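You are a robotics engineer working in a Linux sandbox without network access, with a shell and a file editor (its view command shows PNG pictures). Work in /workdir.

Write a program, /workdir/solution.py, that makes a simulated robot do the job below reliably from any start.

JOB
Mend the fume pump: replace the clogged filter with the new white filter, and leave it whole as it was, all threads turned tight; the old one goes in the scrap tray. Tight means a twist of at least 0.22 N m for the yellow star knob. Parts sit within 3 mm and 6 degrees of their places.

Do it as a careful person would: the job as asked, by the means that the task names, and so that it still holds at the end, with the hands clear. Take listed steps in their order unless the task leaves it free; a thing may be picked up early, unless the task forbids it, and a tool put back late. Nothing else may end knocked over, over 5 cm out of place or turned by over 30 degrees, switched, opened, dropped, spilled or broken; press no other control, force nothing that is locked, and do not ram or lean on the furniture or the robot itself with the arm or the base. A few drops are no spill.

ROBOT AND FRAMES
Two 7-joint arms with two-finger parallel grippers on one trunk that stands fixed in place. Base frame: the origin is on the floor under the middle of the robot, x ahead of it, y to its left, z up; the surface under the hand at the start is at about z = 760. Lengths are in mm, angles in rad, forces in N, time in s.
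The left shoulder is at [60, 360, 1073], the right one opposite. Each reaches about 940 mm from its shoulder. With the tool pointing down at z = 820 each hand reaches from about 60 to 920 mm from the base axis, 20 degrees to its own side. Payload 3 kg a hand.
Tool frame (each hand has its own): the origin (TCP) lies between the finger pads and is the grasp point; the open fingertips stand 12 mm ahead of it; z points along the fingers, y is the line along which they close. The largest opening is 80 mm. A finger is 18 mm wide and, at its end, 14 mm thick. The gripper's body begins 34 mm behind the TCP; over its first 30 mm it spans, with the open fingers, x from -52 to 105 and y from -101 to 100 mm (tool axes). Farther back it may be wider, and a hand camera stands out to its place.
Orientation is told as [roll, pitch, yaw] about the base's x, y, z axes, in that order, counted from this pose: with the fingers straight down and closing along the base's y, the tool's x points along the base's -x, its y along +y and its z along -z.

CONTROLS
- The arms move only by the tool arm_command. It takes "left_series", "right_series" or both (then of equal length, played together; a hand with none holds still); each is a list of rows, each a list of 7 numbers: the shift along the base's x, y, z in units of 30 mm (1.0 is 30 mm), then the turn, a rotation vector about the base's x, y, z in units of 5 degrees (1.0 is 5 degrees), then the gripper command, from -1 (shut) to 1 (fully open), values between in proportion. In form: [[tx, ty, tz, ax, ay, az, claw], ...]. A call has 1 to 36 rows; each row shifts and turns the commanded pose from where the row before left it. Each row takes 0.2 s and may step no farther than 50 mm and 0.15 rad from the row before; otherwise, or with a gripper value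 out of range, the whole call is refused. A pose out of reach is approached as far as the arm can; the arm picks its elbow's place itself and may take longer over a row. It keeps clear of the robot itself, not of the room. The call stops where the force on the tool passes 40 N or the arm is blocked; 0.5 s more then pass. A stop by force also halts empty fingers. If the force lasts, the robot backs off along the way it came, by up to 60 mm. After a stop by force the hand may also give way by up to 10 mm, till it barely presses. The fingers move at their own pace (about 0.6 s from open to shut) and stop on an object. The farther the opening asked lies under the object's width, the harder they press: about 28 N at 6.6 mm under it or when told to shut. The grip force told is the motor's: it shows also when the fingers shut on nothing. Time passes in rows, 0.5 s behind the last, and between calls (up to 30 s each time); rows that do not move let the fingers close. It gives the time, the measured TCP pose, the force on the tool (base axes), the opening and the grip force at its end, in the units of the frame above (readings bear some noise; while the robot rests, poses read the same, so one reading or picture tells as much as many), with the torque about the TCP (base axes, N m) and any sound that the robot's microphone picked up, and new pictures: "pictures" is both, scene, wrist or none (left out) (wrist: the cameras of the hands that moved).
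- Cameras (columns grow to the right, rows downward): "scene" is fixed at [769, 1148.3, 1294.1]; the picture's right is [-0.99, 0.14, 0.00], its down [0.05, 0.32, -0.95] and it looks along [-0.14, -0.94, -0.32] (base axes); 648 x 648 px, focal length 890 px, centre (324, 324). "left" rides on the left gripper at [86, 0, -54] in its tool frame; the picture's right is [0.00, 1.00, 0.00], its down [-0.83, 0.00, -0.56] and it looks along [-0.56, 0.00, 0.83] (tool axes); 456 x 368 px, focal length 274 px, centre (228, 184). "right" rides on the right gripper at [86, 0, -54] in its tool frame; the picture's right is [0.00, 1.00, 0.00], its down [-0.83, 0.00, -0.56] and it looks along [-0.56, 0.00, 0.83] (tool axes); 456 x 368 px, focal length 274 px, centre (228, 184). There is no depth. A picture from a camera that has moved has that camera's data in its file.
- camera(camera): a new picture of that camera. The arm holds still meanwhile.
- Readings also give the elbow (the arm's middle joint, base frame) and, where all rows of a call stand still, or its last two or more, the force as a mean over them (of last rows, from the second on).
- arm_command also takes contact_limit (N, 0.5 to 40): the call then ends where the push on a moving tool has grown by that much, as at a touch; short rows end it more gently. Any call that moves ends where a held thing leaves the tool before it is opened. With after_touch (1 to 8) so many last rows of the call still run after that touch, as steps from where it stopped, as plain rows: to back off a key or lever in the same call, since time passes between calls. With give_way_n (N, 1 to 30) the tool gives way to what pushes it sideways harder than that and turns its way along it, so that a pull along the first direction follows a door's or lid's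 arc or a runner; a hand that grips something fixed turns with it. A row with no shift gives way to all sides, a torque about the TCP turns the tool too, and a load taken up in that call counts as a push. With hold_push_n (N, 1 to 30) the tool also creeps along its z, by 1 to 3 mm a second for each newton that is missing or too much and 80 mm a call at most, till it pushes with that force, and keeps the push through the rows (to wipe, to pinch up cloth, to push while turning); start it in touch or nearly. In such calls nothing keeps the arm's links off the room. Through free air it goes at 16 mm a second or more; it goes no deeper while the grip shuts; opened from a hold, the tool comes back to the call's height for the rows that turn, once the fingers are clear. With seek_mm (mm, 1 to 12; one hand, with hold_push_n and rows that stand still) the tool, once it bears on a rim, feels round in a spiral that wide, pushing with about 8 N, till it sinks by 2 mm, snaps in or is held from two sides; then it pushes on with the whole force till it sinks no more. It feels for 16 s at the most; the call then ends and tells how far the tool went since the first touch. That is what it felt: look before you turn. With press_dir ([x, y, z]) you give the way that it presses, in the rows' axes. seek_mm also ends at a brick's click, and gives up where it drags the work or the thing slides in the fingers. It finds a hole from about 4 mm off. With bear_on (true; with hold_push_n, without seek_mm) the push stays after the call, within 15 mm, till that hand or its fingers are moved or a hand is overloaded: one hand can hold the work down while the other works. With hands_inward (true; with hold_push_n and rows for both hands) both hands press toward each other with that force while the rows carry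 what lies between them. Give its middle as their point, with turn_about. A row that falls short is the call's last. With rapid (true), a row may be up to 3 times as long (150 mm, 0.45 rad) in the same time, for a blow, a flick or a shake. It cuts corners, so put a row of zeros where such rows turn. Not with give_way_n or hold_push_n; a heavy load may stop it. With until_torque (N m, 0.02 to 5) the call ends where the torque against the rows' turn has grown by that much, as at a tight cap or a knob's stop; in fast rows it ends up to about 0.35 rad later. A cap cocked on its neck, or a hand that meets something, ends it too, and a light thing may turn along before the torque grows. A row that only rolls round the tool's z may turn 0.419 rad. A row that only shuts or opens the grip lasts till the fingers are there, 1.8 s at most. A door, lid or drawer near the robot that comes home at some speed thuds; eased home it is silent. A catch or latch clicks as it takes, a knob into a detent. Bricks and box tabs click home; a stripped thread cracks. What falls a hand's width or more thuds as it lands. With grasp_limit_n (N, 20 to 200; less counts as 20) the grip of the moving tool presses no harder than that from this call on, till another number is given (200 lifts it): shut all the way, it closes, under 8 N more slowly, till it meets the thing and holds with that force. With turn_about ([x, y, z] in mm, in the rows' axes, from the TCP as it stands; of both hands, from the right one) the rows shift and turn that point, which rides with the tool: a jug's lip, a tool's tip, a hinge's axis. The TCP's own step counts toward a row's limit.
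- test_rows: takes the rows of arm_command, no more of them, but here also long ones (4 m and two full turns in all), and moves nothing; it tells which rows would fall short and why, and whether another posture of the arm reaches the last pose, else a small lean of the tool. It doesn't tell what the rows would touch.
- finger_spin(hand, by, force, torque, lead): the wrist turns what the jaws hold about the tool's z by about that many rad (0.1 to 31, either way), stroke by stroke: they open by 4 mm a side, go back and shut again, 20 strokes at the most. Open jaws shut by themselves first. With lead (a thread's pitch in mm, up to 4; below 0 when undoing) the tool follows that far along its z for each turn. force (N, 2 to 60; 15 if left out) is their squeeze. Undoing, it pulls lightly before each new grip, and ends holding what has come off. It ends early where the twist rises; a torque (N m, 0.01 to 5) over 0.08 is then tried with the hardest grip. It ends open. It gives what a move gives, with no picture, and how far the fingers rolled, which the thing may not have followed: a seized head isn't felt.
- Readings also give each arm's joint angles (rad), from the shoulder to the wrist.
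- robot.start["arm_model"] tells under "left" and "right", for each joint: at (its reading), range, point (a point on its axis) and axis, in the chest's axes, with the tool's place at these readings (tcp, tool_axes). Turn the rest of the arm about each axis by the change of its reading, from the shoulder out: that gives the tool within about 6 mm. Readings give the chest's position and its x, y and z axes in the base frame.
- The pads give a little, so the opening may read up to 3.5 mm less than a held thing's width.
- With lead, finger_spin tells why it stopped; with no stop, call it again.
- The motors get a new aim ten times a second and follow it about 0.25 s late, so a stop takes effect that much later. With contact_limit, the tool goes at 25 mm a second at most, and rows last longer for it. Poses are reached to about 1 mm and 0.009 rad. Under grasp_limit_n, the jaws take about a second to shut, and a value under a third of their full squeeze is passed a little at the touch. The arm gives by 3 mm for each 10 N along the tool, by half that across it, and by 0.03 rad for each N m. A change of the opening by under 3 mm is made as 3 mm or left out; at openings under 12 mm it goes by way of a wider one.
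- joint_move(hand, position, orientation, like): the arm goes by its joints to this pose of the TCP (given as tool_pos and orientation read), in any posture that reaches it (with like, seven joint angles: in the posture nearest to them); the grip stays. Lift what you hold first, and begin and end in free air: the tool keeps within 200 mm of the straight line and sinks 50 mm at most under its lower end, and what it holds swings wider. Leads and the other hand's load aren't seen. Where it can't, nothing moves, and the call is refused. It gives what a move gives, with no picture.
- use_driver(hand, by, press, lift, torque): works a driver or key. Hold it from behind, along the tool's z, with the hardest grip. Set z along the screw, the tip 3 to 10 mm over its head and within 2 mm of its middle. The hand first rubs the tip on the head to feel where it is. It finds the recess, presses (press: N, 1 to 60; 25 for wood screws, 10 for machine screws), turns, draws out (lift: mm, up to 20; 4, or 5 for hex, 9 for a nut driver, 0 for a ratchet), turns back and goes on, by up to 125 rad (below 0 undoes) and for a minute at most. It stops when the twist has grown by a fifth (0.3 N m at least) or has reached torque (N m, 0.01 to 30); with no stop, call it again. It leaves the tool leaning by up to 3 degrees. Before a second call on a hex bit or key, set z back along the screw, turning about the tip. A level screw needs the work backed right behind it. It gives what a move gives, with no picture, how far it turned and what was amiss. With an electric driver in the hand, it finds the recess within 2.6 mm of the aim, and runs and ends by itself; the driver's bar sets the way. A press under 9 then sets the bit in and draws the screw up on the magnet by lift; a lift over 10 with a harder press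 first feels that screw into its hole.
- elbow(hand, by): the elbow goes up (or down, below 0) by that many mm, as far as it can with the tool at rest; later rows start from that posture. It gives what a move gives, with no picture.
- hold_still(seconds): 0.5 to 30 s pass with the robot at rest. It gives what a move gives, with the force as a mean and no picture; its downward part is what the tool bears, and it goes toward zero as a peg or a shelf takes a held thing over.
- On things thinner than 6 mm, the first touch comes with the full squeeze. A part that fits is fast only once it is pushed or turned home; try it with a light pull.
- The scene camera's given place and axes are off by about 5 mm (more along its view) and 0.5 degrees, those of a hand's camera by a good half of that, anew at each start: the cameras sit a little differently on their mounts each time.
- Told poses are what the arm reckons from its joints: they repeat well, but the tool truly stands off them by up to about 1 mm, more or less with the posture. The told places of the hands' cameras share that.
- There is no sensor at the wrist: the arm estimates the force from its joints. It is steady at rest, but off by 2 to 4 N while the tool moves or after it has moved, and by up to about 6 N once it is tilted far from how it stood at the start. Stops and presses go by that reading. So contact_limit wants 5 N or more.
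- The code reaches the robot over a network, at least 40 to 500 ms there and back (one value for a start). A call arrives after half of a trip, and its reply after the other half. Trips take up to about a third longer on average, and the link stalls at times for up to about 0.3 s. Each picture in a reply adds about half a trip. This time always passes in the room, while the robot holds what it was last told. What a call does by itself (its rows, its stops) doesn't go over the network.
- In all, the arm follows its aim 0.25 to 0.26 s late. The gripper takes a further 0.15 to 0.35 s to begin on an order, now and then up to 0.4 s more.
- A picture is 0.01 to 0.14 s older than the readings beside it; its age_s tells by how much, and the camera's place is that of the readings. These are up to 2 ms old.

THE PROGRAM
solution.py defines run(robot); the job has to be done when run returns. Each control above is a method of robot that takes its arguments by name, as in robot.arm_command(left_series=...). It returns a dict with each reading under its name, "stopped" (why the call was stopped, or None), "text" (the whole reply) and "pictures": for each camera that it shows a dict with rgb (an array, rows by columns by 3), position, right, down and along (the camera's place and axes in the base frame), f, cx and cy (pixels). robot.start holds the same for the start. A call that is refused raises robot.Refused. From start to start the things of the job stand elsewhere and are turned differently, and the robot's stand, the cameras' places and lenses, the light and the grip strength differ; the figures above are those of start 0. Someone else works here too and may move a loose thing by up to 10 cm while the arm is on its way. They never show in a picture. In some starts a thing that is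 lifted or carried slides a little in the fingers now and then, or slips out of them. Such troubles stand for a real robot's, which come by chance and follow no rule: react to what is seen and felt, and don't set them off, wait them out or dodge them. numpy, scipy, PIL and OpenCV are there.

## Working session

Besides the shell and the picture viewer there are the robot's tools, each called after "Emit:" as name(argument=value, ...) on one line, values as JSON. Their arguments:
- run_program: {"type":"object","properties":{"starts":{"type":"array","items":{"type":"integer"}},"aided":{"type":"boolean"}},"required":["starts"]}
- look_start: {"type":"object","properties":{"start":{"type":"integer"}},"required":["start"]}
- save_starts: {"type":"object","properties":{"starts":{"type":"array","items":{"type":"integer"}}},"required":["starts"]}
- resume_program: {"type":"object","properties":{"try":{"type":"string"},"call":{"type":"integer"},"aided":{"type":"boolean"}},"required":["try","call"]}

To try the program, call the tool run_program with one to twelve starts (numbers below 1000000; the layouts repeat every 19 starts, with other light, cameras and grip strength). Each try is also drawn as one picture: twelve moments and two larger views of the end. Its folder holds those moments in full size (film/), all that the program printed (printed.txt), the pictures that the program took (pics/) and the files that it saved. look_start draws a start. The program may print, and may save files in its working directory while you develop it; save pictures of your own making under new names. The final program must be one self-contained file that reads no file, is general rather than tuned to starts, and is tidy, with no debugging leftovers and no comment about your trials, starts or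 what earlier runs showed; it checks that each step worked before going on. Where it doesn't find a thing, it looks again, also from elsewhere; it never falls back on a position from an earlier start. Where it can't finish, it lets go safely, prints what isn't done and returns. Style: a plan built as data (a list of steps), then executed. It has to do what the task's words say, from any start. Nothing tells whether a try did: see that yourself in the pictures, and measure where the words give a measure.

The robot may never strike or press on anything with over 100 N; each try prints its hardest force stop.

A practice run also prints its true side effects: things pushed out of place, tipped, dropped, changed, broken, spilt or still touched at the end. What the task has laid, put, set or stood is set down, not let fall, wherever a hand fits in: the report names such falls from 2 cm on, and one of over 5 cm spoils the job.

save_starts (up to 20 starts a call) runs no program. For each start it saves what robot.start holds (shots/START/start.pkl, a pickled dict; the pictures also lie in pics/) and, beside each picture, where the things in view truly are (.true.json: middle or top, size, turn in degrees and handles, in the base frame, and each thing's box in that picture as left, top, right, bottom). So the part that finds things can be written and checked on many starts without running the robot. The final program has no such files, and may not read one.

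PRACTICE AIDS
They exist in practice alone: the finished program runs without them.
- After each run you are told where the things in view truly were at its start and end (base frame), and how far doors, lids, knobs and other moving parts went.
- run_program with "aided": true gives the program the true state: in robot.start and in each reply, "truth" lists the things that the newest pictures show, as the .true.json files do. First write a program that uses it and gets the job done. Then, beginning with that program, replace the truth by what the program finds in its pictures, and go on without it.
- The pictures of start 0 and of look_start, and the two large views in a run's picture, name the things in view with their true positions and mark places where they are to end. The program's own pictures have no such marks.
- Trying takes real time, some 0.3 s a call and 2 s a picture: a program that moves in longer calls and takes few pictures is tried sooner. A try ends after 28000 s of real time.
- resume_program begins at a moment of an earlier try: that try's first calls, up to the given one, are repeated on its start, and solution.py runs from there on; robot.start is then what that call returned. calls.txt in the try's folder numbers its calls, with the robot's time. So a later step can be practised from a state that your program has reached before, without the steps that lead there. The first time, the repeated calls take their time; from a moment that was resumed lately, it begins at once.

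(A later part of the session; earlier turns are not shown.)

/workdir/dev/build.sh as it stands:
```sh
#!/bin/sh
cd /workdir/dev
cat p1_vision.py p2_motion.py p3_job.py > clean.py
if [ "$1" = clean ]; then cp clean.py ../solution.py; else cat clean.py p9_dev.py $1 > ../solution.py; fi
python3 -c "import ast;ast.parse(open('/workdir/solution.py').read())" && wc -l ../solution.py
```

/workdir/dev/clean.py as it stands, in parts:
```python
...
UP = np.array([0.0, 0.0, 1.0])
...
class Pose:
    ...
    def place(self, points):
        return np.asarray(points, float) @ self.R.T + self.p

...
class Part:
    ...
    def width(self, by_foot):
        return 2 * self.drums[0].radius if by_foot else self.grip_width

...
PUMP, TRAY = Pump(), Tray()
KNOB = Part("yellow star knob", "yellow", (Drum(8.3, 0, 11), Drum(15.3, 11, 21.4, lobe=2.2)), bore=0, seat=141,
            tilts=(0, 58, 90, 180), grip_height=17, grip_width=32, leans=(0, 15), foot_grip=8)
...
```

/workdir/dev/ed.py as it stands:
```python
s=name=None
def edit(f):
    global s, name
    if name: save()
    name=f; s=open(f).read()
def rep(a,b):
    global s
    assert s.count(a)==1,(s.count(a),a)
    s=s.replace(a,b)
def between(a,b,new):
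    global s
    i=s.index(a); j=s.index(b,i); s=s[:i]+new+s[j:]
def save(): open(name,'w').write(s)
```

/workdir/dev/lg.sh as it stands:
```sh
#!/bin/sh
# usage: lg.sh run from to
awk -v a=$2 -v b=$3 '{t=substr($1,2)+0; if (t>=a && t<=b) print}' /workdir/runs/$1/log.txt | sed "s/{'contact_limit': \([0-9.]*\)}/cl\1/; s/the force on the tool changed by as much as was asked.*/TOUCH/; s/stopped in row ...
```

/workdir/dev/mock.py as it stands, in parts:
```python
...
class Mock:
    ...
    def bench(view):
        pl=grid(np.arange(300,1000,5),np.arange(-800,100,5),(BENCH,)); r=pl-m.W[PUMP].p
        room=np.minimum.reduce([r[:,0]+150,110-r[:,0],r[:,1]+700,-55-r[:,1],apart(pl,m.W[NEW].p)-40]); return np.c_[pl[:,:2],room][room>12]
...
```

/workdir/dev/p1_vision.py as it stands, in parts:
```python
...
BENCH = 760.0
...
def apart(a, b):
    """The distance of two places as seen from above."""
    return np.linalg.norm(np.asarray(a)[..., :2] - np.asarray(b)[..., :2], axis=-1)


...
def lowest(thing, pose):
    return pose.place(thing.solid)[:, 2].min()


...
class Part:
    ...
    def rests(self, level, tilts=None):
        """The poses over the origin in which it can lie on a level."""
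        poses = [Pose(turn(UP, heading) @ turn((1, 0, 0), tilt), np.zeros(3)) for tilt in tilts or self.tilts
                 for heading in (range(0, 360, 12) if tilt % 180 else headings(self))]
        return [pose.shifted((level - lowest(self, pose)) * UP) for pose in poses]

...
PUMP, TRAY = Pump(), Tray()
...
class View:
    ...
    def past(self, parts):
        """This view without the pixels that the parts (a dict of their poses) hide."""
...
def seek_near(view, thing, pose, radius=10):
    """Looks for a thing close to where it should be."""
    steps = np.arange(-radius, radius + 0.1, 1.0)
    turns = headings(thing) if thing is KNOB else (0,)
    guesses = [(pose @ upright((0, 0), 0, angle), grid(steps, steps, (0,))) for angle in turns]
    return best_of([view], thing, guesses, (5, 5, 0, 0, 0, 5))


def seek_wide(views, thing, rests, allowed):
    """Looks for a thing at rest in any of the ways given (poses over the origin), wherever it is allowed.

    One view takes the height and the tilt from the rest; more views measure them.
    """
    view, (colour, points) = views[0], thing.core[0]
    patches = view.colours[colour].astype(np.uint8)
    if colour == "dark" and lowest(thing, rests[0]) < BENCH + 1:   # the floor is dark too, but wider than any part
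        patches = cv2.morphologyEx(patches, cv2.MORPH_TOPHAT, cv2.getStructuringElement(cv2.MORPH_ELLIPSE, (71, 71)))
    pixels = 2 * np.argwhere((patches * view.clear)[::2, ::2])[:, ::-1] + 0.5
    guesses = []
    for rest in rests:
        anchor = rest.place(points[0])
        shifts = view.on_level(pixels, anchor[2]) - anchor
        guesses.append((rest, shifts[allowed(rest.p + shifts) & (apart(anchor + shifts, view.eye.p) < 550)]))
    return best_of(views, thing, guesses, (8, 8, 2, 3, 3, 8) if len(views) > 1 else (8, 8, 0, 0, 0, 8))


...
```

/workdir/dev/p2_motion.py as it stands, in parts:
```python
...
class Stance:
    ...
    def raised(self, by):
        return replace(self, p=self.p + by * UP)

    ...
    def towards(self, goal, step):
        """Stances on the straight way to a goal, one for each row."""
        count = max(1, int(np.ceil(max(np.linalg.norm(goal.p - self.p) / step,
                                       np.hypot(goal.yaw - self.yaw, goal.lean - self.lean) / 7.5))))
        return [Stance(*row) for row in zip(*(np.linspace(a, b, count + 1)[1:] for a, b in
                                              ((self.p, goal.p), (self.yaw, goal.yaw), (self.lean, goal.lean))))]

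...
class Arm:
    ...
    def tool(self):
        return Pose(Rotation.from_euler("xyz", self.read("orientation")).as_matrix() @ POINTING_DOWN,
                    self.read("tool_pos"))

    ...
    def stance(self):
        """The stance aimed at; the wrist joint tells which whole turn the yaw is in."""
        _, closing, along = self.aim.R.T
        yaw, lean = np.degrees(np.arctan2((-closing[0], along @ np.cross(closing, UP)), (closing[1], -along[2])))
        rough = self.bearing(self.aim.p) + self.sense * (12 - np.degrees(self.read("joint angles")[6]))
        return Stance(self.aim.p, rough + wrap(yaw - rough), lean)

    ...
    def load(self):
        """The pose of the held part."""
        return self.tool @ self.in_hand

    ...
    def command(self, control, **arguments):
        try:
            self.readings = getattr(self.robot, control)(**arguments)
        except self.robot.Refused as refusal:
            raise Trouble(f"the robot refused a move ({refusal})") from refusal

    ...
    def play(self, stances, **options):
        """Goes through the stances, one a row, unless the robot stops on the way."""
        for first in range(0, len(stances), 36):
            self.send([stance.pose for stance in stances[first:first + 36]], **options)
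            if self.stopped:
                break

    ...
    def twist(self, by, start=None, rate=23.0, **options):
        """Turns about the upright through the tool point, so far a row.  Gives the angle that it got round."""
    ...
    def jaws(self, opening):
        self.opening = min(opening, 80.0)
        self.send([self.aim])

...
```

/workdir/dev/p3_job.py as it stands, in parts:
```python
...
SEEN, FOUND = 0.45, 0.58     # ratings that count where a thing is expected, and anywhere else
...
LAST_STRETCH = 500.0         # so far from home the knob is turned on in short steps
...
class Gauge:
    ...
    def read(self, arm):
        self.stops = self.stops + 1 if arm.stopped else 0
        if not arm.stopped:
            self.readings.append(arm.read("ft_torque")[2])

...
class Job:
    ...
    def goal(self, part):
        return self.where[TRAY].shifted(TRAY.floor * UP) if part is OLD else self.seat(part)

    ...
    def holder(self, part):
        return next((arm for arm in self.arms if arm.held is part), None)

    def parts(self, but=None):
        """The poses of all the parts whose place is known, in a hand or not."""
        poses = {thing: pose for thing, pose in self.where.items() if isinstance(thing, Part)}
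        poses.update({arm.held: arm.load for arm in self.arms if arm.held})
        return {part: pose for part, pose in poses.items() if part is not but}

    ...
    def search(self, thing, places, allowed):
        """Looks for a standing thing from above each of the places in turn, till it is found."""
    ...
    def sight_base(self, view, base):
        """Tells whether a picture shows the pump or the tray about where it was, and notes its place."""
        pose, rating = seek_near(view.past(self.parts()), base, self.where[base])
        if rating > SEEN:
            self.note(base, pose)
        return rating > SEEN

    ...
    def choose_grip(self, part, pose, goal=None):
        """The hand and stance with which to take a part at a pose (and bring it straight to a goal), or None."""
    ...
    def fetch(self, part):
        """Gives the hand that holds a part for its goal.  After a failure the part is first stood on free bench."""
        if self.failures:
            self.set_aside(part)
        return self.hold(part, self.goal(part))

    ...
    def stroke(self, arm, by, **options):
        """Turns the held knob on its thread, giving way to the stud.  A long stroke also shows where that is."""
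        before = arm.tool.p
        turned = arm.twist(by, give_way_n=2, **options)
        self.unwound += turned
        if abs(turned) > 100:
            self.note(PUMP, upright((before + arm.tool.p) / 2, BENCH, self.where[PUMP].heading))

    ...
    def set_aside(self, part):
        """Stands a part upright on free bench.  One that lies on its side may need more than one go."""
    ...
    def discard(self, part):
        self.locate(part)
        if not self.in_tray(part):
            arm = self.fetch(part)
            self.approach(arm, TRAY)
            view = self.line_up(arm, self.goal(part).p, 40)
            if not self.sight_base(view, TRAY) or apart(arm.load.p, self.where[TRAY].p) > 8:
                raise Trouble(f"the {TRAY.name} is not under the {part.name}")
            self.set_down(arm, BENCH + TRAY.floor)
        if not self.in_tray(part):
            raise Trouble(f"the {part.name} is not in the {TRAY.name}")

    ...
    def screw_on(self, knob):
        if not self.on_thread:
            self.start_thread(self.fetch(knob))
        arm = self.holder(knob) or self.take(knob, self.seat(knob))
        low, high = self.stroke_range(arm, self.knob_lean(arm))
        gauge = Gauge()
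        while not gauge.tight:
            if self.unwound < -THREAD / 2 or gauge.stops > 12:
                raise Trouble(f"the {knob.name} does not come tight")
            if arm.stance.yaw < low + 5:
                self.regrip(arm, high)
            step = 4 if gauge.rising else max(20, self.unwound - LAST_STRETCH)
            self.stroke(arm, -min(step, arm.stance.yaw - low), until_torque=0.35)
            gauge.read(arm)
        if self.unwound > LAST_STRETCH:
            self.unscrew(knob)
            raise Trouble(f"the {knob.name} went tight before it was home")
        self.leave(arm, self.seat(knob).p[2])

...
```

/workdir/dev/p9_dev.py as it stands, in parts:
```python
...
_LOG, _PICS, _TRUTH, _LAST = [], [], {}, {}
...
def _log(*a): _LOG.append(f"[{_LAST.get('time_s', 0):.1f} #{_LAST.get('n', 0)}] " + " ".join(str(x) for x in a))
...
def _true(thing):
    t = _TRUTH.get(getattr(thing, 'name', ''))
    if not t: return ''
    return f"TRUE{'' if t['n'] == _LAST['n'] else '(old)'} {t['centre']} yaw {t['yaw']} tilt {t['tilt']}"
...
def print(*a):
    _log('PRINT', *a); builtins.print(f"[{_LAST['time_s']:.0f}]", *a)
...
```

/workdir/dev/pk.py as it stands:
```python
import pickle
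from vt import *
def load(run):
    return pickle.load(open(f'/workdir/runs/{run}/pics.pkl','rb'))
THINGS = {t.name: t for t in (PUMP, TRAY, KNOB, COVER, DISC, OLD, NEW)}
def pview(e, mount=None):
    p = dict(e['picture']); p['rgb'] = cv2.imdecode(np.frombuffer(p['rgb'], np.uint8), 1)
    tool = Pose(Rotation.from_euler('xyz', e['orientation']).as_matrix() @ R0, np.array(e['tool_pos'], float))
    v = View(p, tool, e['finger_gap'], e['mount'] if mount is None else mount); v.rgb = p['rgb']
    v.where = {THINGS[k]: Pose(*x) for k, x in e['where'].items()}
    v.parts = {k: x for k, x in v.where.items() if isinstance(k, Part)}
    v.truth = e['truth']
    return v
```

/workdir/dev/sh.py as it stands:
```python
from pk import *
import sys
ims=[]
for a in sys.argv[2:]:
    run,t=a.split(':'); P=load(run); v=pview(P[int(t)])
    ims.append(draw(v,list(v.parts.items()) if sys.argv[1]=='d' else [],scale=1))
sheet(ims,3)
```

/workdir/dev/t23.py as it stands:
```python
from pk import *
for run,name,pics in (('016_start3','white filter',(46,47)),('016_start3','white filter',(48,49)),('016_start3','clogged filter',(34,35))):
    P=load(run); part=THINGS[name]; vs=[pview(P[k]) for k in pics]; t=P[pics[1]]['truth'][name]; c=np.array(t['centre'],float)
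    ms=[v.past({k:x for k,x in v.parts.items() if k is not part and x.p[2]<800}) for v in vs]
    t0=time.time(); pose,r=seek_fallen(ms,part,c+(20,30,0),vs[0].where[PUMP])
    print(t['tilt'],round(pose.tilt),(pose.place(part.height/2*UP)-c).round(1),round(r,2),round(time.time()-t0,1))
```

```bash
cd /workdir/dev; export OMP_NUM_THREADS=1; python3 sh.py d 020_start210:21 020_start210:22 020_start210:27 020_start210:28 020_start201:22 020_start210:29; for r in 200 208 209 204; do echo $r; grep -E "STEP|fume pump|CAL" ../runs/020_start$r/log.txt | sed 's/head.*TRUE/TRUE/' | cut -c1-130 | awk '/STEP/{s=$0; next} {print $1,$3,$6,$7,$8,$9,$10,$11,$12,$13,$14}' | tail -12; done
```

```text
200
[247.0 seek_near [784.1 -81.6 835.5] TRUE [785.0, -44.0, 836.0] yaw -90.0
[251.2 seek_near [785.1 -82.9 835.5] TRUE [785.0, -44.0, 836.0] yaw -90.0
[251.2 CAL 2.91, -0.02, -0.09, 0.04] [785.2 -81.3 760. ] -0.1
[258.7 seek_near [785.5 -81.3 835.5] TRUE [785.0, -44.0, 836.0] yaw -90.0
[305.3 seek_near [785.9 -81.3 835.5] TRUE [785.0, -44.0, 836.0] yaw -90.0
[319.8 seek_near [785.2 -81.7 835.5] TRUE [785.0, -44.0, 836.0] yaw -90.0
[338.9 seek_near [785.4 -81.3 835.5] TRUE [785.0, -44.0, 836.0] yaw -90.0
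[350.6 seek_near [785.5 -81.4 835.5] TRUE [785.0, -44.0, 836.0] yaw -90.0
[366.3 seek_near [785.6 -81.2 835.5] TRUE [785.0, -44.0, 836.0] yaw -90.0
[380.6 seek_near [785.4 -81.5 835.5] TRUE [785.0, -44.0, 836.0] yaw -90.0
[395.4 seek_near [785.5 -81.4 835.5] TRUE [785.0, -44.0, 836.0] yaw -90.0
[556.6 seek_near [784.2 -83.1 835.5] TRUE [786.0, -45.0, 836.0] yaw -92.0
208
[240.7 seek_near [736.9 15.6 835.5] TRUE [735.0, 57.0, 836.0] yaw -90.0
[244.9 seek_near [738.2 19.9 835.5] TRUE [735.0, 57.0, 836.0] yaw -90.0
[244.9 CAL -2.97, 0.07, -0.03, 0.04] [734.7 18.5 760. ] -0.1
[252.2 seek_near [734.8 19. 835.5] TRUE [735.0, 57.0, 836.0] yaw -90.0
[296.2 seek_near [735.4 19.5 835.5] TRUE [735.0, 57.0, 836.0] yaw -90.0
[310.4 seek_near [735. 19.7 835.5] TRUE [735.0, 57.0, 836.0] yaw -90.0
[324.3 seek_near [735.3 20. 835.5] TRUE [735.0, 57.0, 836.0] yaw -90.0
[336.0 seek_near [735.4 19.7 835.5] TRUE [735.0, 57.0, 836.0] yaw -90.0
[352.6 seek_near [735.3 19.8 835.5] TRUE [735.0, 57.0, 836.0] yaw -90.0
[366.0 seek_near [735.4 20. 835.5] TRUE [735.0, 57.0, 836.0] yaw -90.0
[381.7 seek_near [735.2 20. 835.5] TRUE [735.0, 57.0, 836.0] yaw -90.0
[549.7 seek_near [734.8 17.3 835.5] TRUE [738.0, 54.0, 836.0] yaw -95.0
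209
[225.7 seek_near [729.3 21.8 835.5] TRUE [735.0, 57.0, 836.0] yaw -90.0
[229.5 seek_near [730.1 14.8 835.5] TRUE [735.0, 57.0, 836.0] yaw -90.0
[229.5 CAL 5.06, -0.12, 0.2, -0.3] [734.4 18.6 760. ] -0.1
[236.4 seek_near [734.9 18.2 835.5] TRUE [735.0, 57.0, 836.0] yaw -90.0
[278.2 seek_near [735. 19.4 835.5] TRUE [735.0, 57.0, 836.0] yaw -90.0
[292.2 seek_near [735.1 19.5 835.5] TRUE [735.0, 57.0, 836.0] yaw -90.0
[306.3 seek_near [735.1 19.8 835.5] TRUE [735.0, 57.0, 836.0] yaw -90.0
[317.1 seek_near [735. 20. 835.5] TRUE [735.0, 57.0, 836.0] yaw -90.0
[332.4 seek_near [735. 19.9 835.5] TRUE [735.0, 57.0, 836.0] yaw -90.0
[345.3 seek_near [735.1 19.9 835.5] TRUE [735.0, 57.0, 836.0] yaw -90.0
[359.5 seek_near [735.2 19.9 835.5] TRUE [735.0, 57.0, 836.0] yaw -90.0
[504.4 seek_near [733.8 19. 835.5] TRUE [735.0, 55.0, 836.0] yaw -92.0
204
[277.4 seek_near [686.3 -29.6 835.5] TRUE [685.0, 7.0, 836.0] yaw -90.0
[281.6 seek_near [686. -29.6 835.5] TRUE [685.0, 7.0, 836.0] yaw -90.0
[281.6 CAL 1.59, -0.14, 0.17, -0.14] [686. -29.9 760. ] -0.2
[289.6 seek_near [686.5 -29.6 835.5] TRUE [685.0, 7.0, 836.0] yaw -90.0
[336.4 seek_near [683.7 -30.3 835.5] TRUE [685.0, 7.0, 836.0] yaw -90.0
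[351.9 seek_near [684.1 -30.3 835.5] TRUE [685.0, 7.0, 836.0] yaw -90.0
[367.3 seek_near [684.2 -29.7 835.5] TRUE [685.0, 7.0, 836.0] yaw -90.0
[378.9 seek_near [684.3 -29.6 835.5] TRUE [685.0, 7.0, 836.0] yaw -90.0
[395.4 seek_near [684. -29.6 835.5] TRUE [685.0, 7.0, 836.0] yaw -90.0
[410.3 seek_near [684.2 -29.6 835.5] TRUE [685.0, 7.0, 836.0] yaw -90.0
[425.9 seek_near [684.2 -29.5 835.5] TRUE [685.0, 7.0, 836.0] yaw -90.0
[593.5 seek_near [682.6 -31.5 835.5] TRUE [686.0, 5.0, 836.0] yaw -93.0
```

View /workdir/tmp/z.png

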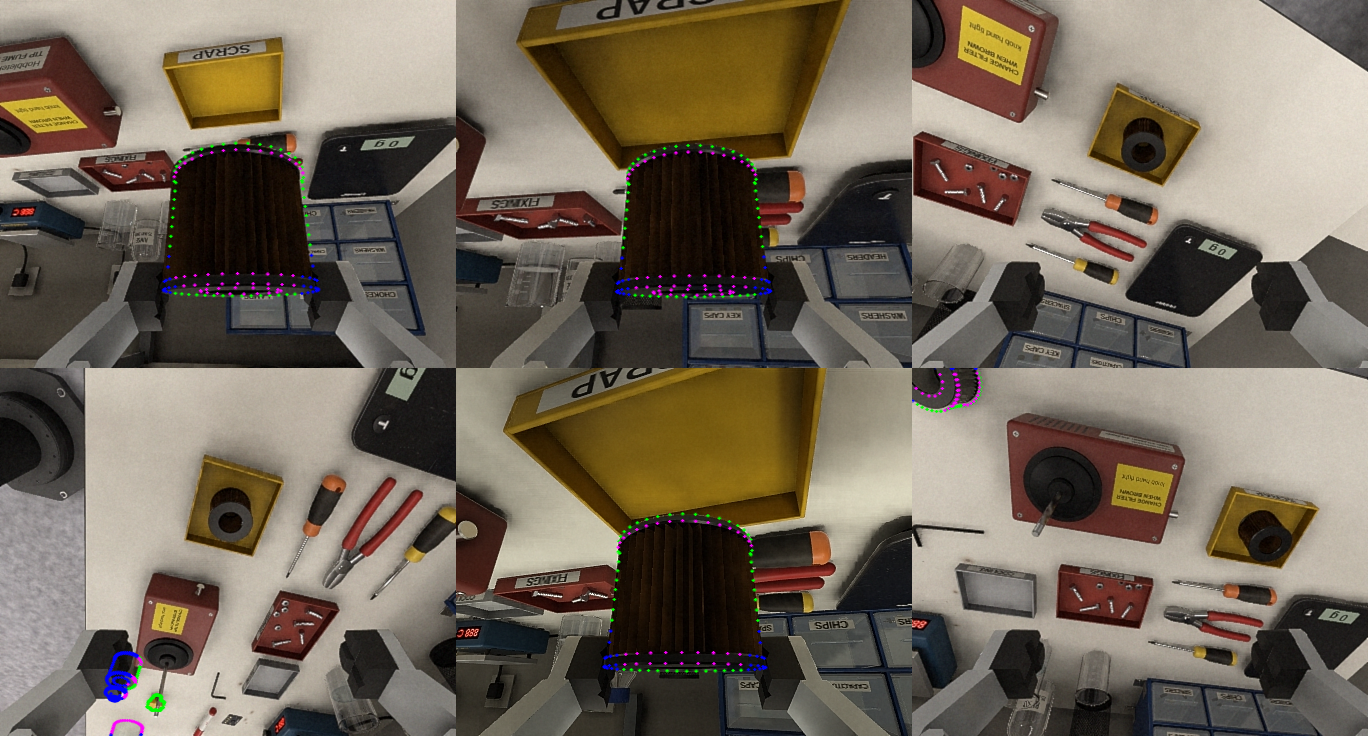

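```bash
cd /workdir/dev; for r in 200 201 202 203 204 205 206 207 208 209 211; do echo "== $r: $(grep 'seek_near fume pump' ../runs/020_start$r/log.txt | tail -1 | sed 's/.*TRUE//')"; grep until_torque ../runs/020_start$r/log.txt | tail -17 | python3 -c "
import sys,re
o=[];py=None
for l in sys.stdin:
    m=re.search(r'\] \[\s*(\S+)\s+(\S+)\s+(\S+?)\s*\] F \[(.*?)\] T (\S+)',l); y=float(m[3]); d=0 if py is None else (y-py+180)%360-180; py=y
    o.append(f\"{d:.0f}:{m[5]}{'S' if 'torque grew' in l else ''}\")
print(' '.join(o))"; done; ./lg.sh 020_start208 520 552 190
```

```text
== 200:  [786.0, -45.0, 836.0] yaw -92.0 tilt 0
0:0.25 -20:0.18 -20:0.07 -5:0.24S -4:0.3 -4:0.31 -124:0.29 -4:0.33 -4:0.36 -4:0.35 -4:0.28 -4:0.26 -4:0.26 -20:0.49 -4:0.48 -3:0.77 -4:0.59
== 201:  [635.0, -45.0, 836.0] yaw -93.0 tilt 0
0:-0.19 -20:-0.29 -20:-0.26 -20:-0.26 -20:-0.26 -20:-0.26 -20:-0.25 -20:-0.19 -20:-0.18 -20:-0.03 -20:-0.03 -140:-0.12 -20:-0.07 -19:0.14 -4:0.52 -4:0.48 -4:0.42
== 202:  [735.0, -45.0, 836.0] yaw -92.0 tilt 0
0:-0.09 -20:-0.27 -20:-0.11 -20:-0.23 -20:-0.01 -20:-0.19 -20:-0.13 -20:-0.05 -20:-0.09 -20:0.0 -20:0.09 -140:0.02 -20:0.26 -4:0.29 -4:0.33 -4:0.48 -4:0.5
== 203:  [735.0, 56.0, 836.0] yaw -90.0 tilt 0
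0:-0.07 -20:0.06 -19:0.06 -20:-0.15 -20:-0.08 -20:0.05 -20:-0.24 -20:0.01 -20:-0.05 -20:-0.03 -20:0.15 -124:0.04 -20:0.21 -4:0.07 -4:0.08 -20:0.74 -3:0.4
== 204:  [686.0, 5.0, 836.0] yaw -93.0 tilt 0
0:-0.08 -20:0.01 -20:-0.06 -20:-0.14 -20:-0.03S -4:-0.03 -20:-0.01 -20:0.0 -127:-0.04S -4:0.06 -20:-0.01 -20:0.22 -4:0.35 -4:0.0S -3:0.54 -3:-0.04S -2:0.73
== 205:  [736.0, -45.0, 836.0] yaw -92.0 tilt 0
0:-0.14 -20:-0.01 -20:0.02 -20:0.12 -20:-0.06 -20:0.05 -7:0.06 -140:0.1 -5:0.08S -4:0.25 -0:-0.34S -4:0.28 -4:0.43 -4:0.48 -4:0.32 -3:0.11S -3:0.38
== 206:  [635.0, 5.0, 836.0] yaw -91.0 tilt 0
0:-0.07 -20:-0.1 -20:-0.01 -140:-0.04 -6:-0.02S -4:0.22 -4:0.26 -4:0.25 -4:0.23 -4:0.34 -4:0.13 -4:0.17 -4:0.3 -4:0.35 -4:0.4 -4:0.42 -4:0.69
== 207:  [686.0, 55.0, 836.0] yaw -92.0 tilt 0
0:-0.08 -10:0.05S -4:-0.03 -20:-0.01 -20:-0.04 -20:-0.06 -20:0.02 -4:-0.06S -4:0.03 -140:-0.04 -20:0.25 -4:0.34 -4:0.28 -4:0.42 -4:0.19 -4:0.52 -3:0.64
== 208:  [738.0, 54.0, 836.0] yaw -95.0 tilt 0
0:0.09 -1:0.26S -4:0.24 -2:0.03S -4:0.15 -4:0.11 -20:0.33 -4:0.15 -4:0.3 -4:0.12 -4:0.3 -4:0.31 -4:0.41 -4:0.0S -3:0.67 -4:0.36 -4:0.66
== 209:  [735.0, 55.0, 836.0] yaw -92.0 tilt 0
0:-0.13 -20:-0.22 -20:-0.22 -20:-0.31 -20:-0.27 -4:-0.14S -4:-0.07 -20:-0.42 -19:-0.24S -3:-0.03 -11:0.06 -140:0.03 -20:0.02 -20:0.44 -4:0.41 -4:0.47 -3:0.42
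== 211:  [735.0, 5.0, 836.0] yaw -92.0 tilt 0
0:0.12 -20:-0.04 -20:0.2 -20:0.11 -20:-0.02 -20:0.05 -16:0.01 -140:0.29 -4:0.42 -4:0.38 -4:0.39 -4:0.39 -4:0.52 -4:0.21 -4:0.54 -4:0.5 -4:0.74
[520.1 #242] r 1 [735.2,19.6,919.5] [ 0.4 0.3 -36.6] F [-1.5,0.5,0.4] T 0.06 gap 47.6 J [ 0.6 0.9 -0.1 0.1] e[0. 0.2 1.1] 
[523.2 #243] r 12 [734.5,19.6,918.8] [ 0.2 0.1 -155.9] F [-1.3,0.5,0.0] T 0.06 gap 47.6 J [ 0.2 1. 0.5 -0.5] e[-0.6 -0.2 0.7] 
[525.0 #244] r 1 [734.7,19.5,918.4] [ 0.2 0.1 -156.3] F [-1.4,1.3,0.8] T 0.02 gap 30.4 J [ 0.2 1. 0.5 -0.5] e[-0.1 -0.2 -0.1] 
[526.1 #245] r 2 {'give_way_n': 2,'until_torque': 0.35} [734.7,19.5,918.4] [ 0.1 0.1 -160.1] F [-1.6,1.1,1.2] T 0.15 gap 30.4 J [ 0.2 1. 0.5 -0.5] 
[527.3 #246] r 2 {'give_way_n': 2,'until_torque': 0.35} [734.7,19.6,918.4] [ 0.2 0.1 -161.5] F [-2.5,1.5,1.2] T -0.05 gap 30.4 J [ 0.2 1. 0.5 -0.5] row2 TORQUE
[528.4 #247] r 2 {'give_way_n': 2,'until_torque': 0.35} [734.7,19.6,918.4] [ 0.2 0.1 -165. ] F [-2.3,2.0,0.5] T 0.09 gap 30.4 J [ 0.2 1. 0.5 -0.5] 
[529.5 #248] r 2 {'give_way_n': 2,'until_torque': 0.35} [734.7,19.6,918.4] [ 0.2 0.1 -165.7] F [-2.1,0.2,1.3] T 0.26 gap 30.4 J [ 0.2 1. 0.5 -0.5] row2 TORQUE
[530.6 #249] r 2 {'give_way_n': 2,'until_torque': 0.35} [734.7,19.6,918.4] [ 0.2 0.1 -169.4] F [0.3,1.6,-0.5] T 0.24 gap 30.4 J [ 0.2 1. 0.5 -0.5] 
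[531.9 #250] r 2 {'give_way_n': 2,'until_torque': 0.35} [734.7,19.6,918.4] [ 0.2 0.1 -171.4] F [-2.1,0.9,1.0] T 0.03 gap 30.4 J [ 0.2 1. 0.5 -0.4] row2 TORQUE
[532.9 #251] r 2 {'give_way_n': 2,'until_torque': 0.35} [734.7,19.6,918.4] [ 0.2 0.1 -174.9] F [-1.5,2.0,1.3] T 0.15 gap 30.4 J [ 0.2 1. 0.5 -0.4] 
[534.0 #252] r 2 {'give_way_n': 2,'until_torque': 0.35} [734.7,19.6,918.4] [ 0.1 0.1 -178.9] F [-0.2,3.0,0.6] T 0.11 gap 30.4 J [ 0.2 1. 0.5 -0.4] 
[535.2 #253] r 2 {'give_way_n': 2,'until_torque': 0.35} [734.7,19.7,918.3] [ 0.1 0.1 161.2] F [1.2,5.8,0.1] T 0.33 gap 30.4 J [ 0.3 1. 0.4 -0.4] 
[536.3 #254] r 2 {'give_way_n': 2,'until_torque': 0.35} [734.7,19.7,918.3] [ 0. 0. 157.2] F [-1.2,0.3,0.9] T 0.15 gap 30.4 J [ 0.3 1. 0.4 -0.4] 
[537.4 #255] r 2 {'give_way_n': 2,'until_torque': 0.35} [735.0,19.5,918.3] [ 0. -0.2 153. ] F [-0.3,4.8,0.6] T 0.3 gap 30.4 J [ 0.3 1. 0.4 -0.4] 
[538.5 #256] r 2 {'give_way_n': 2,'until_torque': 0.35} [735.2,19.3,918.3] [ 0.1 0. 149.1] F [1.6,5.1,0.0] T 0.12 gap 30.4 J [ 0.3 1. 0.4 -0.4] 
[539.6 #257] r 2 {'give_way_n': 2,'until_torque': 0.35} [735.7,18.8,918.3] [ 0.2 0.1 145.2] F [0.3,6.3,0.0] T 0.3 gap 30.4 J [ 0.3 1. 0.4 -0.3] 
[540.6 #258] r 2 {'give_way_n': 2,'until_torque': 0.35} [735.7,18.4,918.4] [ 0.1 0. 141.6] F [0.8,-1.3,0.5] T 0.31 gap 30.4 J [ 0.3 1. 0.4 -0.3] 
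[541.7 #259] r 2 {'give_way_n': 2,'until_torque': 0.35} [735.2,18.4,918.4] [ 0.1 -0.1 137.6] F [-5.0,-1.5,0.6] T 0.41 gap 30.4 J [ 0.3 1. 0.4 -0.3] 
[543.1 #260] r 2 {'give_way_n': 2,'until_torque': 0.35} [735.0,18.0,918.3] [ 0.1 0.1 134.1] F [-5.9,-1.5,3.2] T 0.0 gap 30.4 J [ 0.3 0.9 0.4 -0.3] row2 TORQUE
[544.2 #261] r 2 {'give_way_n': 2,'until_torque': 0.35} [735.3,17.9,918.4] [ 0.1 -0.2 131.2] F [-4.4,0.3,0.1] T 0.67 gap 30.4 J [ 0.3 0.9 0.4 -0.3] 
[545.3 #262] r 2 {'give_way_n': 2,'until_torque': 0.35} [734.6,17.7,918.3] [ 0.2 -0.2 127.3] F [0.3,-0.3,-0.4] T 0.36 gap 30.4 J [ 0.3 0.9 0.3 -0.3] 
[546.4 #263] r 2 {'give_way_n': 2,'until_torque': 0.35} [734.6,17.5,918.3] [ 0.1 -0.3 123.4] F [-3.0,-1.3,2.4] T 0.66 gap 30.4 J [ 0.3 0.9 0.3 -0.3] 
[547.7 #264] r 1 [734.5,17.5,918.3] [ 0. -0.4 122.2] F [-2.0,2.0,-1.5] T -0.03 gap 47.6 J [ 0.3 0.9 0.3 -0.3] e[-0.1 0. 0. ] 
[548.8 #265] r 2 [734.3,17.6,963.0] [ 0.1 -0.4 122.2] F [-1.4,0.5,-0.2] T 0.12 gap 47.6 J [ 0.3 0.9 0.3 -0.3] e[-0.2 0.1 -0.3] 
[549.7 #266] pic 39 right [734.3,17.8,963.5] gap 47.6
[549.7 #266] seek_near fume pump [734.8 17.3 835.5] head -5 tilt 0.0 r=0.72 (0.1s) TRUE [738.0,54.0,836.0] yaw -95.0 tilt 0
[549.7 #266] seek_near knob [735.3 16.5 911.7] head 123 tilt 0.0 r=0.56 (0.4s) TRUE [735.0,17.0,912.0] yaw 3.0 tilt 0
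```

```bash
cd /workdir/dev; export OMP_NUM_THREADS=1; python3 - <<'E'
from ed import *
edit('p1_vision.py')
rep('''    if colour == "dark" and lowest(thing, rests[0]) < BENCH + 1:   # the floor is dark too, but wider than any part
        patches = cv2.morphologyEx(patches, cv2.MORPH_TOPHAT, cv2.getStructuringElement(cv2.MORPH_ELLIPSE, (71, 71)))
''','')
edit('p3_job.py')
rep('''            if not self.sight_base(view, TRAY) or apart(arm.load.p, self.where[TRAY].p) > 8:
''','''            if seek_near(view.past(self.parts()), TRAY, self.where[TRAY])[1] < SEEN:
''')
rep('''            step = 4 if gauge.rising else max(20, self.unwound - LAST_STRETCH)
            self.stroke(arm, -min(step, arm.stance.yaw - low), until_torque=0.35)
''','''            if gauge.rising:   # the hand no longer gives way, so that it keeps the pump in its place
                self.unwound += arm.twist(-4, until_torque=0.35)
            else:
                self.stroke(arm, -min(max(20, self.unwound - LAST_STRETCH), arm.stance.yaw - low), until_torque=0.35)
''')
save()
s=open('t23.py').read()
s=s.replace("('016_start3','clogged filter',(34,35))","('016_start3','clogged filter',(34,35)),('020_start210','clogged filter',(27,28)),('020_start210','clogged filter',(29,30))")
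open('t23.py','w').write(s)
E
./build.sh; python3 t23.py & python3 t24.py; wait
```

```text
1505 ../solution.py
0 015_start0 yellow star knob 90 -> (85, array([ 1. ,  0.4, -1.9])) None r=0.77 false=0.00 1.7s
1 015_start0 clear cover 180 -> (180, array([ 0.7,  0.2, -1. ])) (137, array([281., -45.,   3.])) r=0.75 false=0.52 6.4s
2 015_start1 yellow star knob 60 -> (61, array([ 0.1,  0.8, -1.4])) None r=0.82 false=0.00 1.2s
3 015_start10 yellow star knob 180 -> (179, array([-0.1,  0.8, -0.3])) None r=0.86 false=0.00 1.1s
4 015_start10 clear cover 180 -> (180, array([-0.2,  0.4,  0. ])) (137, array([265.,  25.,   4.])) r=0.82 false=0.55 4.6s
5 015_start10 clamp disc 180 -> (179, array([-0.1,  0.2, -0.3])) (179, array([231.,  71.,  -2.])) r=0.92 false=0.50 3.6s
6 015_start10 clogged filter 90 -> (90, array([ 0.4,  0.4, -1.2])) (91, array([252.,  75.,   1.])) r=0.85 false=0.40 3.8s
7 015_start10 white filter 0 -> (0, array([-0. ,  0. , -0.7])) (39, array([259.,  80.,  11.])) r=0.87 false=0.41 3.8s
8 015_start11 yellow star knob 58 -> (61, array([ 1. ,  0.2, -2. ])) (89, array([ 139., -150.,    3.])) r=0.81 false=0.24 2.0s
50 50 [-0.8  0.6 -1.3] 0.7 24.8
50 51 [-0.6  1.6 -2. ] 0.73 9.8
0 0 [-0.5  0.1 -1.3] 0.6 42.1
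0 0 [-0.1 -2.5 -1. ] 0.83 15.6
0 1 [-0.4 -2.2 -1.5] 0.72 13.1
9 015_start11 clear cover 0 -> (0, array([ 0.6, -0.4, -0.5])) (145, array([ 27., 212.,  -1.])) r=0.84 false=0.48 21.9s
10 015_start11 clamp disc 0 -> (1, array([ 0.1,  0.1, -1.4])) (43, array([216., -31.,  12.])) r=0.75 false=0.56 2.5s
11 015_start11 clogged filter 90 -> (90, array([ 0.4, -1.1, -0.9])) (88, array([-105., -102.,   -1.])) r=0.85 false=0.40 8.5s
12 015_start14 yellow star knob 58 -> (59, array([-0.7,  0.4, -1. ])) (88, array([-15., 213.,   2.])) r=0.82 false=0.34 1.8s
13 015_start14 clear cover 148 -> (148, array([ 0.1,  0.4, -1.3])) (149, array([203.,  77.,   1.])) r=0.79 false=0.44 3.6s
14 015_start14 clamp disc 0 -> (1, array([-0.1,  0.9, -0.7])) (179, array([ 118., -102.,    2.])) r=0.67 false=0.46 12.6s
15 015_start14 clogged filter 180 -> (1, array([-0.5,  0.6, -1.3])) (3, array([ -18., -100.,    0.])) r=0.92 false=0.36 3.7s
16 015_start14 white filter 90 -> (90, array([-0.2,  0.3, -1.4])) (86, array([149., 116.,  -1.])) r=0.72 false=0.36 4.0s
17 015_start3 yellow star knob 180 -> (179, array([-1. ,  1.1, -0.5])) (3, array([ 37., 209.,  53.])) r=0.80 false=0.45 2.7s
18 015_start3 clear cover 0 -> (0, array([-0.1, -0.2, -0.3])) (178, array([120., 224.,   1.])) r=0.84 false=0.41 22.2s
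19 015_start3 clamp disc 180 -> (179, array([-0.9, -0.1, -0.7])) (178, array([188., -56.,  -2.])) r=0.92 false=0.46 3.2s
20 015_start3 clogged filter 0 -> (0, array([-0.8,  0.9, -1.1])) (94, array([190., 150.,   5.])) r=0.91 false=0.50 6.0s
21 015_start3 white filter 90 -> (90, array([-1.1,  0.7, -1.9])) (88, array([-120.,  -91.,   -2.])) r=0.75 false=0.31 6.7s
22 014_start113 clamp disc 180 -> (178, array([ 0.9,  0.2, -0.7])) (174, array([ 131., -121.,   -1.])) r=0.83 false=0.55 4.2s
23 014_start113 clamp disc 180 -> (179, array([ 0.3,  0.1, -1.1])) (174, array([ 128., -120.,   -1.])) r=0.84 false=0.52 3.8s
```

```bash
cd /workdir/runs; grep -B2 -A1 UNWIND 020_start210/log.txt | cut -c1-200; python3 - <<'E'
import re,glob,numpy as np
for f in sorted(glob.glob('020_start*/log.txt')):
    J={'l':[],'r':[]}
    for l in open(f):
        m=re.search(r'\]\s+([lr]) \d+ .* J \[(.*?)\]',l)
        if m: J[m[1]].append([float(x) for x in m[2].split()])
    print(f[:12],*[f"{k} {np.min(v,0)} {np.max(v,0)}" for k,v in J.items()])
E
```

```text
[352.4 #142]   pic 31 left [616.1, 383.8, 1030.0] gap 80.0
[354.4 #143]    l 6  [430.1, 480.6, 1090.9] [ 0.4 -0.3 -0.1] F [0.7, 0.5, -0.4] T 0.04 gap 80.0 J [ 0.8 -0.9 -0.9 -0.7] e[0.1 0.6 0.9]  
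[356.4 #144]   UNWIND left [429.8, 480.7, 1091.3] [0.061, -0.543, -0.339, 2.525, -0.195, 1.133, -0.145] None
[358.6 #145]    l 8  [631.0, 480.7, 1029.6] [  0.    0.1 -59.3] F [0.3, 0.1, 1.8] T -0.01 gap 80.0 J [ 0.2  0.2 -0.5  0.1] e[ 0.5  1.  -0.4]  
--
[771.9 #209]   pic 59 right [600.6, -63.2, 1029.3] gap 80.0
[775.0 #210]    r 12  [430.1, -480.1, 1089.0] [0.  0.2 0.3] F [1.9, 0.7, 0.1] T 0.05 gap 80.0 J [-1.  -0.6  0.6  0.3] e[ 0.1 -0.1 -1. ]  
[777.4 #211]   UNWIND right [429.6, -480.3, 1088.8] [0.056, -0.532, -0.337, 2.52, -0.182, 1.14, -0.166] None
[780.6 #212]    r 13  [663.5, -137.4, 1030.6] [-0.1 -0.2 90.4] F [0.3, 0.6, -0.7] T -0.07 gap 80.0 J [ 0.4  0.3 -0.1  0. ] e[-0.3  1.3  0.6]  
020_start200 l [-0.  -0.6 -0.5 -0.3] [0.7 1.  0.2 0.4] r [-0.4 -0.5 -0.3 -0.5] [0.5 1.2 0.5 0.1]
020_start201 l [-0.4 -0.5 -0.8 -0.3] [1.1 0.7 0.6 1.4] r [-0.5 -0.5 -0.4 -0.5] [0.6 0.7 0.8 0.1]
020_start202 l [ 0.  -0.6 -0.7 -0.4] [0.9 1.2 0.1 0.4] r [-0.6 -0.5 -0.7 -0.5] [1.1 1.  0.6 0.9]
020_start203 l [-0.1 -0.6 -0.5 -0.3] [0.8 0.8 0.2 0.5] r [-0.4 -0.5 -0.3 -0.5] [0.6 1.  0.6 0.1]
020_start204 l [-0.1 -0.6 -0.6 -0.3] [0.9 0.7 0.1 0.6] r [-0.4 -0.5 -0.4 -0.5] [0.6 0.8 0.7 0.1]
020_start205 l [ 0.  -0.6 -0.6 -0.4] [0.9 0.9 0.1 0.6] r [-0.4 -0.5 -0.3 -0.5] [0.6 0.8 0.6 0.1]
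020_start206 l [ 0.  -0.7 -0.7 -0.5] [1.  0.6 0.3 1. ] r [-0.5 -0.5 -0.4 -0.5] [0.6 0.7 0.7 1. ]
020_start207 l [-0.1 -0.7 -0.7 -0.5] [1.  0.7 0.1 1.9] r [-0.9 -0.6 -0.4 -1. ] [0.7 1.1 1.1 1.5]
020_start208 l [-0.1 -0.6 -0.5 -0.3] [0.8 0.8 0.2 0.5] r [-0.3 -0.5 -0.3 -0.6] [0.6 1.  0.6 0.1]
020_start209 l [-0.1 -0.6 -0.5 -0.3] [0.8 0.8 0.2 0.5] r [-0.3 -0.5 -0.3 -0.5] [0.7 1.  0.6 0.1]
020_start210 l [-0.5 -0.9 -1.3 -0.7] [1.4 0.7 0.4 2.2] r [-1.6 -0.6 -0.4 -0.6] [0.8 1.  1.9 0.6]
020_start211 l [-0.1 -0.6 -0.5 -0.3] [0.8 0.8 0.2 0.5] r [-0.4 -0.5 -0.3 -0.5] [0.6 1.  0.6 0.3]
```

```bash
cd /workdir/runs; for f in 012_*/log.txt 013_*/log.txt 014_*/log.txt 020_*/log.txt; do [ -f $f ] && grep -n "slipped out" $f | cut -d: -f1 | while read n; do echo "== $f"; sed -n "$((n-2)),$((n-1))p" $f | sed "s/{'contact_limit': \([0-9.]*\)}/cl\1/; s/  */ /g; s/, /,/g; s/F \[[^]]*\] T [^ ]*//; s/J \[[^]]*\]//" | cut -c1-150; sed -n "$n,\$p" $f | grep -m1 -E "seek_(fallen|wide)" | sed 's/.*seek_[a-z]* //; s/\[.*TRUE//' ; done; done
```

```text
== 014_start109/log.txt
[276.1 #123] r 1 [633.1,-141.4,806.7] [ 0. -30.2 31. ]  gap 50.5 e[ 0.1 0.4 -0.2] 
[277.8 #124] r 9 [632.1,-142.2,922.4] [ 0. -30. 30.9]  gap 0.0 e[ 34.7 -74.8 -57.3] stopped in row 4 (right hand): the held thing left the tool; the c
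white filter  [637.0, -154.0, 782.0] yaw 165.0 tilt 0
== 014_start110/log.txt
[278.4 #123] r 1 [693.3,-210.3,805.9] [ -0.1 -29.9 13.3]  gap 50.4 e[-0.1 0.1 -0.5] 
[279.8 #124] r 10 [693.0,-209.9,929.8] [ -0.1 -30.1 13.2]  gap 15.2 e[ 47.5 -100. -49.1] stopped in row 4 (right hand): the held thing left the tool; 
white filter  [694.0, -205.0, 782.0] yaw 45.0 tilt 0
== 014_start113/log.txt
[203.3 #89] r 14 [763.0,-133.0,949.4] [ 0.1 0.1 17.7]  gap 0.0 e[-15.3 81.8 126. ] stopped in row 7 (right hand): the held thing left the tool; the co
stopped in row 7 (right hand): the held thing left the tool; the commanded pose is now the measured one
clamp disc  [790.0, -153.0, 767.0] yaw -28.0 tilt 180
== 014_start115/log.txt
[262.7 #123] r 1 [564.9,-106.0,806.7] [ -0.1 -30.1 26.8]  gap 50.7 e[ 0. 0. -0.2] 
[264.2 #124] r 9 [564.8,-106.4,948.4] [ 0.1 -29.9 26.5]  gap 0.0 e[ 12.6 -79.6 -31.3] stopped in row 5 (right hand): the held thing left the tool; the
white filter  [551.0, -91.0, 782.0] yaw 27.0 tilt 0
== 014_start123/log.txt
[301.8 #112] r 1 [786.3,18.7,902.6] [ 0. -15.1 27.5]  gap 27.3 e[ 0.8 -0.6 0.9] 
[305.8 #113] r 20 cl10 [785.4,18.7,988.5] [ 0.1 -15.1 27.5]  gap 0.0 stopped in row 18 (right hand): the held thing left the tool; the commanded pose 
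clear cover  [785.0, 19.0, 887.0] yaw -88.0 tilt 10
== 020_start202/log.txt
[259.9 #109] l 1 [733.7,-79.8,873.1] [ -0.1 -29.9 -32.9]  gap 51.0  e[ 0.1 -0.1 -0. ] 
[262.7 #110] l 19 cl10 [733.6,-80.2,927.8] [ -0.1 -30. -32.9]  gap 41.1  stopped in row 12 (left hand): the held thing left the tool; the commanded po
clogged filter  [735.0, -80.0, 848.0] yaw -88.0 tilt 0
== 020_start202/log.txt
[392.2 #151] r 1 [773.6,-230.0,806.8] [ 0.4 -30. 40.1]  gap 50.4  e[-0.3 -0.1 -0.2] 
[393.9 #152] r 12 [773.6,-229.7,949.3] [ -0.2 -30. 40.4]  gap 0.0  e[ 129.9 -120.3 -30.7] stopped in row 5 (right hand): the held thing left the tool;
white filter  [770.0, -221.0, 782.0] yaw 139.0 tilt 0
== 020_start202/log.txt
[426.9 #163] r 1 [768.7,-221.6,806.4] [ 0. -30.3 31. ]  gap 49.9  e[-0.5 -0.2 -0.2] 
[428.6 #164] r 25 [768.4,-221.6,964.3] [ 0.1 -30. 30.8]  gap 7.8  e[ 96. 454.1 110.9] stopped in row 5 (right hand): the held thing left the tool; the
white filter  [757.0, -206.0, 782.0] yaw 141.0 tilt 0
== 020_start202/log.txt
[470.1 #178] r 1 [672.4,-676.3,841.9] [ -0.1 -30.3 22.8]  gap 50.2  e[ 0.1 -0.5 0.5] 
[470.7 #179] r 11 cl7.0 [672.2,-675.8,839.1] [ 0.3 -29.9 22.5]  gap 12.5  stopped in row 1 (right hand): the held thing left the tool; the commanded p
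white filter  [672.0, -676.0, 782.0] yaw 98.0 tilt 0
== 020_start204/log.txt
[218.3 #88] r 10 cl10 [684.4,-30.0,934.8] [-0.1 0. 27.7]  gap 18.5  
[219.2 #89] r 15 [684.2,-30.1,938.2] [-0.1 0. 27.8]  gap 0.0  e[ 90.9 233.3 115.3] stopped in row 1 (right hand): the held thing left the tool; the co
clamp disc  [685.0, -30.0, 877.0] yaw -90.0 tilt 0
== 020_start207/log.txt
[381.8 #158] r 18 [693.8,-385.0,1013.5] [ 0.1 0. -2.5]  gap 0.0  e[ 12.6 -410.7 -0.8] stopped in row 6 (right hand): the held thing left the tool; the
stopped in row 6 (right hand): the held thing left the tool; the commanded pose is now the measured one
clear cover  [694.0, -536.0, 800.0] yaw 127.0 tilt 180
== 020_start210/log.txt
[282.6 #129] seek_near scrap tray [663.1 263.8 769.5] head -0 tilt 0.0 r=0.79 (0.1s) TRUE [665.0,265.0,770.0] yaw -90.0 tilt 0
[286.4 #130] l 8 [663.5,265.1,859.6] [ 0.1 -29.8 -8.9]  gap 41.2  e[ 0.4 0.5 -0.4] stopped in row 8 (left hand): the held thing left the tool; the com
clogged filter  [664.0, 266.0, 784.0] yaw -62.0 tilt 0
```

```bash
cd /workdir/dev; export OMP_NUM_THREADS=1; python3 - <<'E'
from ed import *
edit('p3_job.py')
rep('''        """Gives the hand that holds a part for its goal.  After a failure the part is first stood on free bench."""
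        if self.failures:
            self.set_aside(part)
''','''        """Gives the hand that holds a part for its goal.  If need be, the part is first stood on free bench."""
        self.locate(part)
        if self.holder(part) or not self.choose_grip(part, self.where[part], self.goal(part)):
            self.set_aside(part)
''')
save()
E
cat > e11.py <<'E'

# ---- practice: let parts fall at random moments of their way
_S = dict(rng=None, left=None, count={})
_grip, _send, _locate = Arm.grip, Arm.send, Job.locate
def grip(arm, part, *a):
    _grip(arm, part, *a); job = _LAST['job']
    if _S['rng'] is None: _S['rng'] = np.random.default_rng(int(abs(job.where[PUMP].p[0] * 1000 + job.where[PUMP].heading * 1e4)))
    rng = _S['rng']
    _S['left'] = rng.uniform(50, 420) if rng.random() < 0.75 and _S['count'].get((part, _LAST.get('aim')), 0) < 1 else None
def send(arm, poses, pictures='none', **options):
    job = _LAST.get('job')
    if arm.held and _S['left'] is not None and pictures == 'none' and not (arm.held is KNOB and job.on_thread) and not options.keys() - {'contact_limit'}:
        d = np.cumsum([np.linalg.norm(b.p - a.p) for a, b in zip([arm.aim, *poses], poses)])
        if d[-1] > _S['left']:
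            k = int(np.argmax(d > _S['left'])); part = arm.held; _S['left'] = None
            _S['count'][part, _LAST.get('aim')] = 1
            seq = poses[:k + 1]
            rows = [[*(b.p - a.p) / 30, *Rotation.from_matrix(b.R @ a.R.T).as_rotvec(degrees=True) / 5, -1] for a, b in zip([arm.aim, *seq], seq)]
            rows[-1][6] = min(part.width(arm.by_foot) + 10, 80) / 40 - 1
            arm.command('arm_command', **{f'{arm.side}_series': np.array(rows).tolist()}, pictures='none'); arm.aim = arm.tool
            _log('DROP', part.name, arm.tool.p)
            arm.held = None; arm.jaws(part.width(arm.by_foot) + 12); arm.play(arm.stance.towards(arm.stance.raised(30), 30)); arm.held = part
            return arm.jaws(0)
        _S['left'] -= d[-1]
    return _send(arm, poses, pictures, **options)
def locate(job, part):
    was = part in job.lost; _locate(job, part)
    if was: builtins.print(f"  [{_LAST['time_s']:.0f}] found", part.name, round(job.where[part].tilt), (job.where[part].place(part.height / 2 * UP) - job.where[PUMP].p).round(), _true(part)[-8:])
Arm.grip, Arm.send, Job.locate = grip, send, locate
def _tag(step):
    def action(job, thing):
        _LAST['aim'] = step.aim; return step.action(job, thing)
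    return step._replace(action=action)
PLAN = [_tag(s) for s in PLAN]
_print = print
def print(*a):
    if 'slipped' in str(a[0]): _log('PRINT', *a)
    else: _print(*a)
E
./build.sh; python3 mock.py 0 9 | tail -4; ./build.sh e11.py
```

```text
1506 ../solution.py
The pump is mended.
0 [735.  20.] t=540 calls=252 pics=40 tq=0.44 fir(-54,-176)y18l30 dir(-90,-295)y8l0 cor(-55,-455)y-7l0 knr(10,-295)y7l0
The pump is mended.
9 [785.  20.] t=793 calls=327 pics=40 tq=0.44 fir(-1,-122)y60l30 dir(50,-240)y-40l15 cor(15,-410)y-2l15 knr(-45,-250)y11l15
1544 ../solution.py
```

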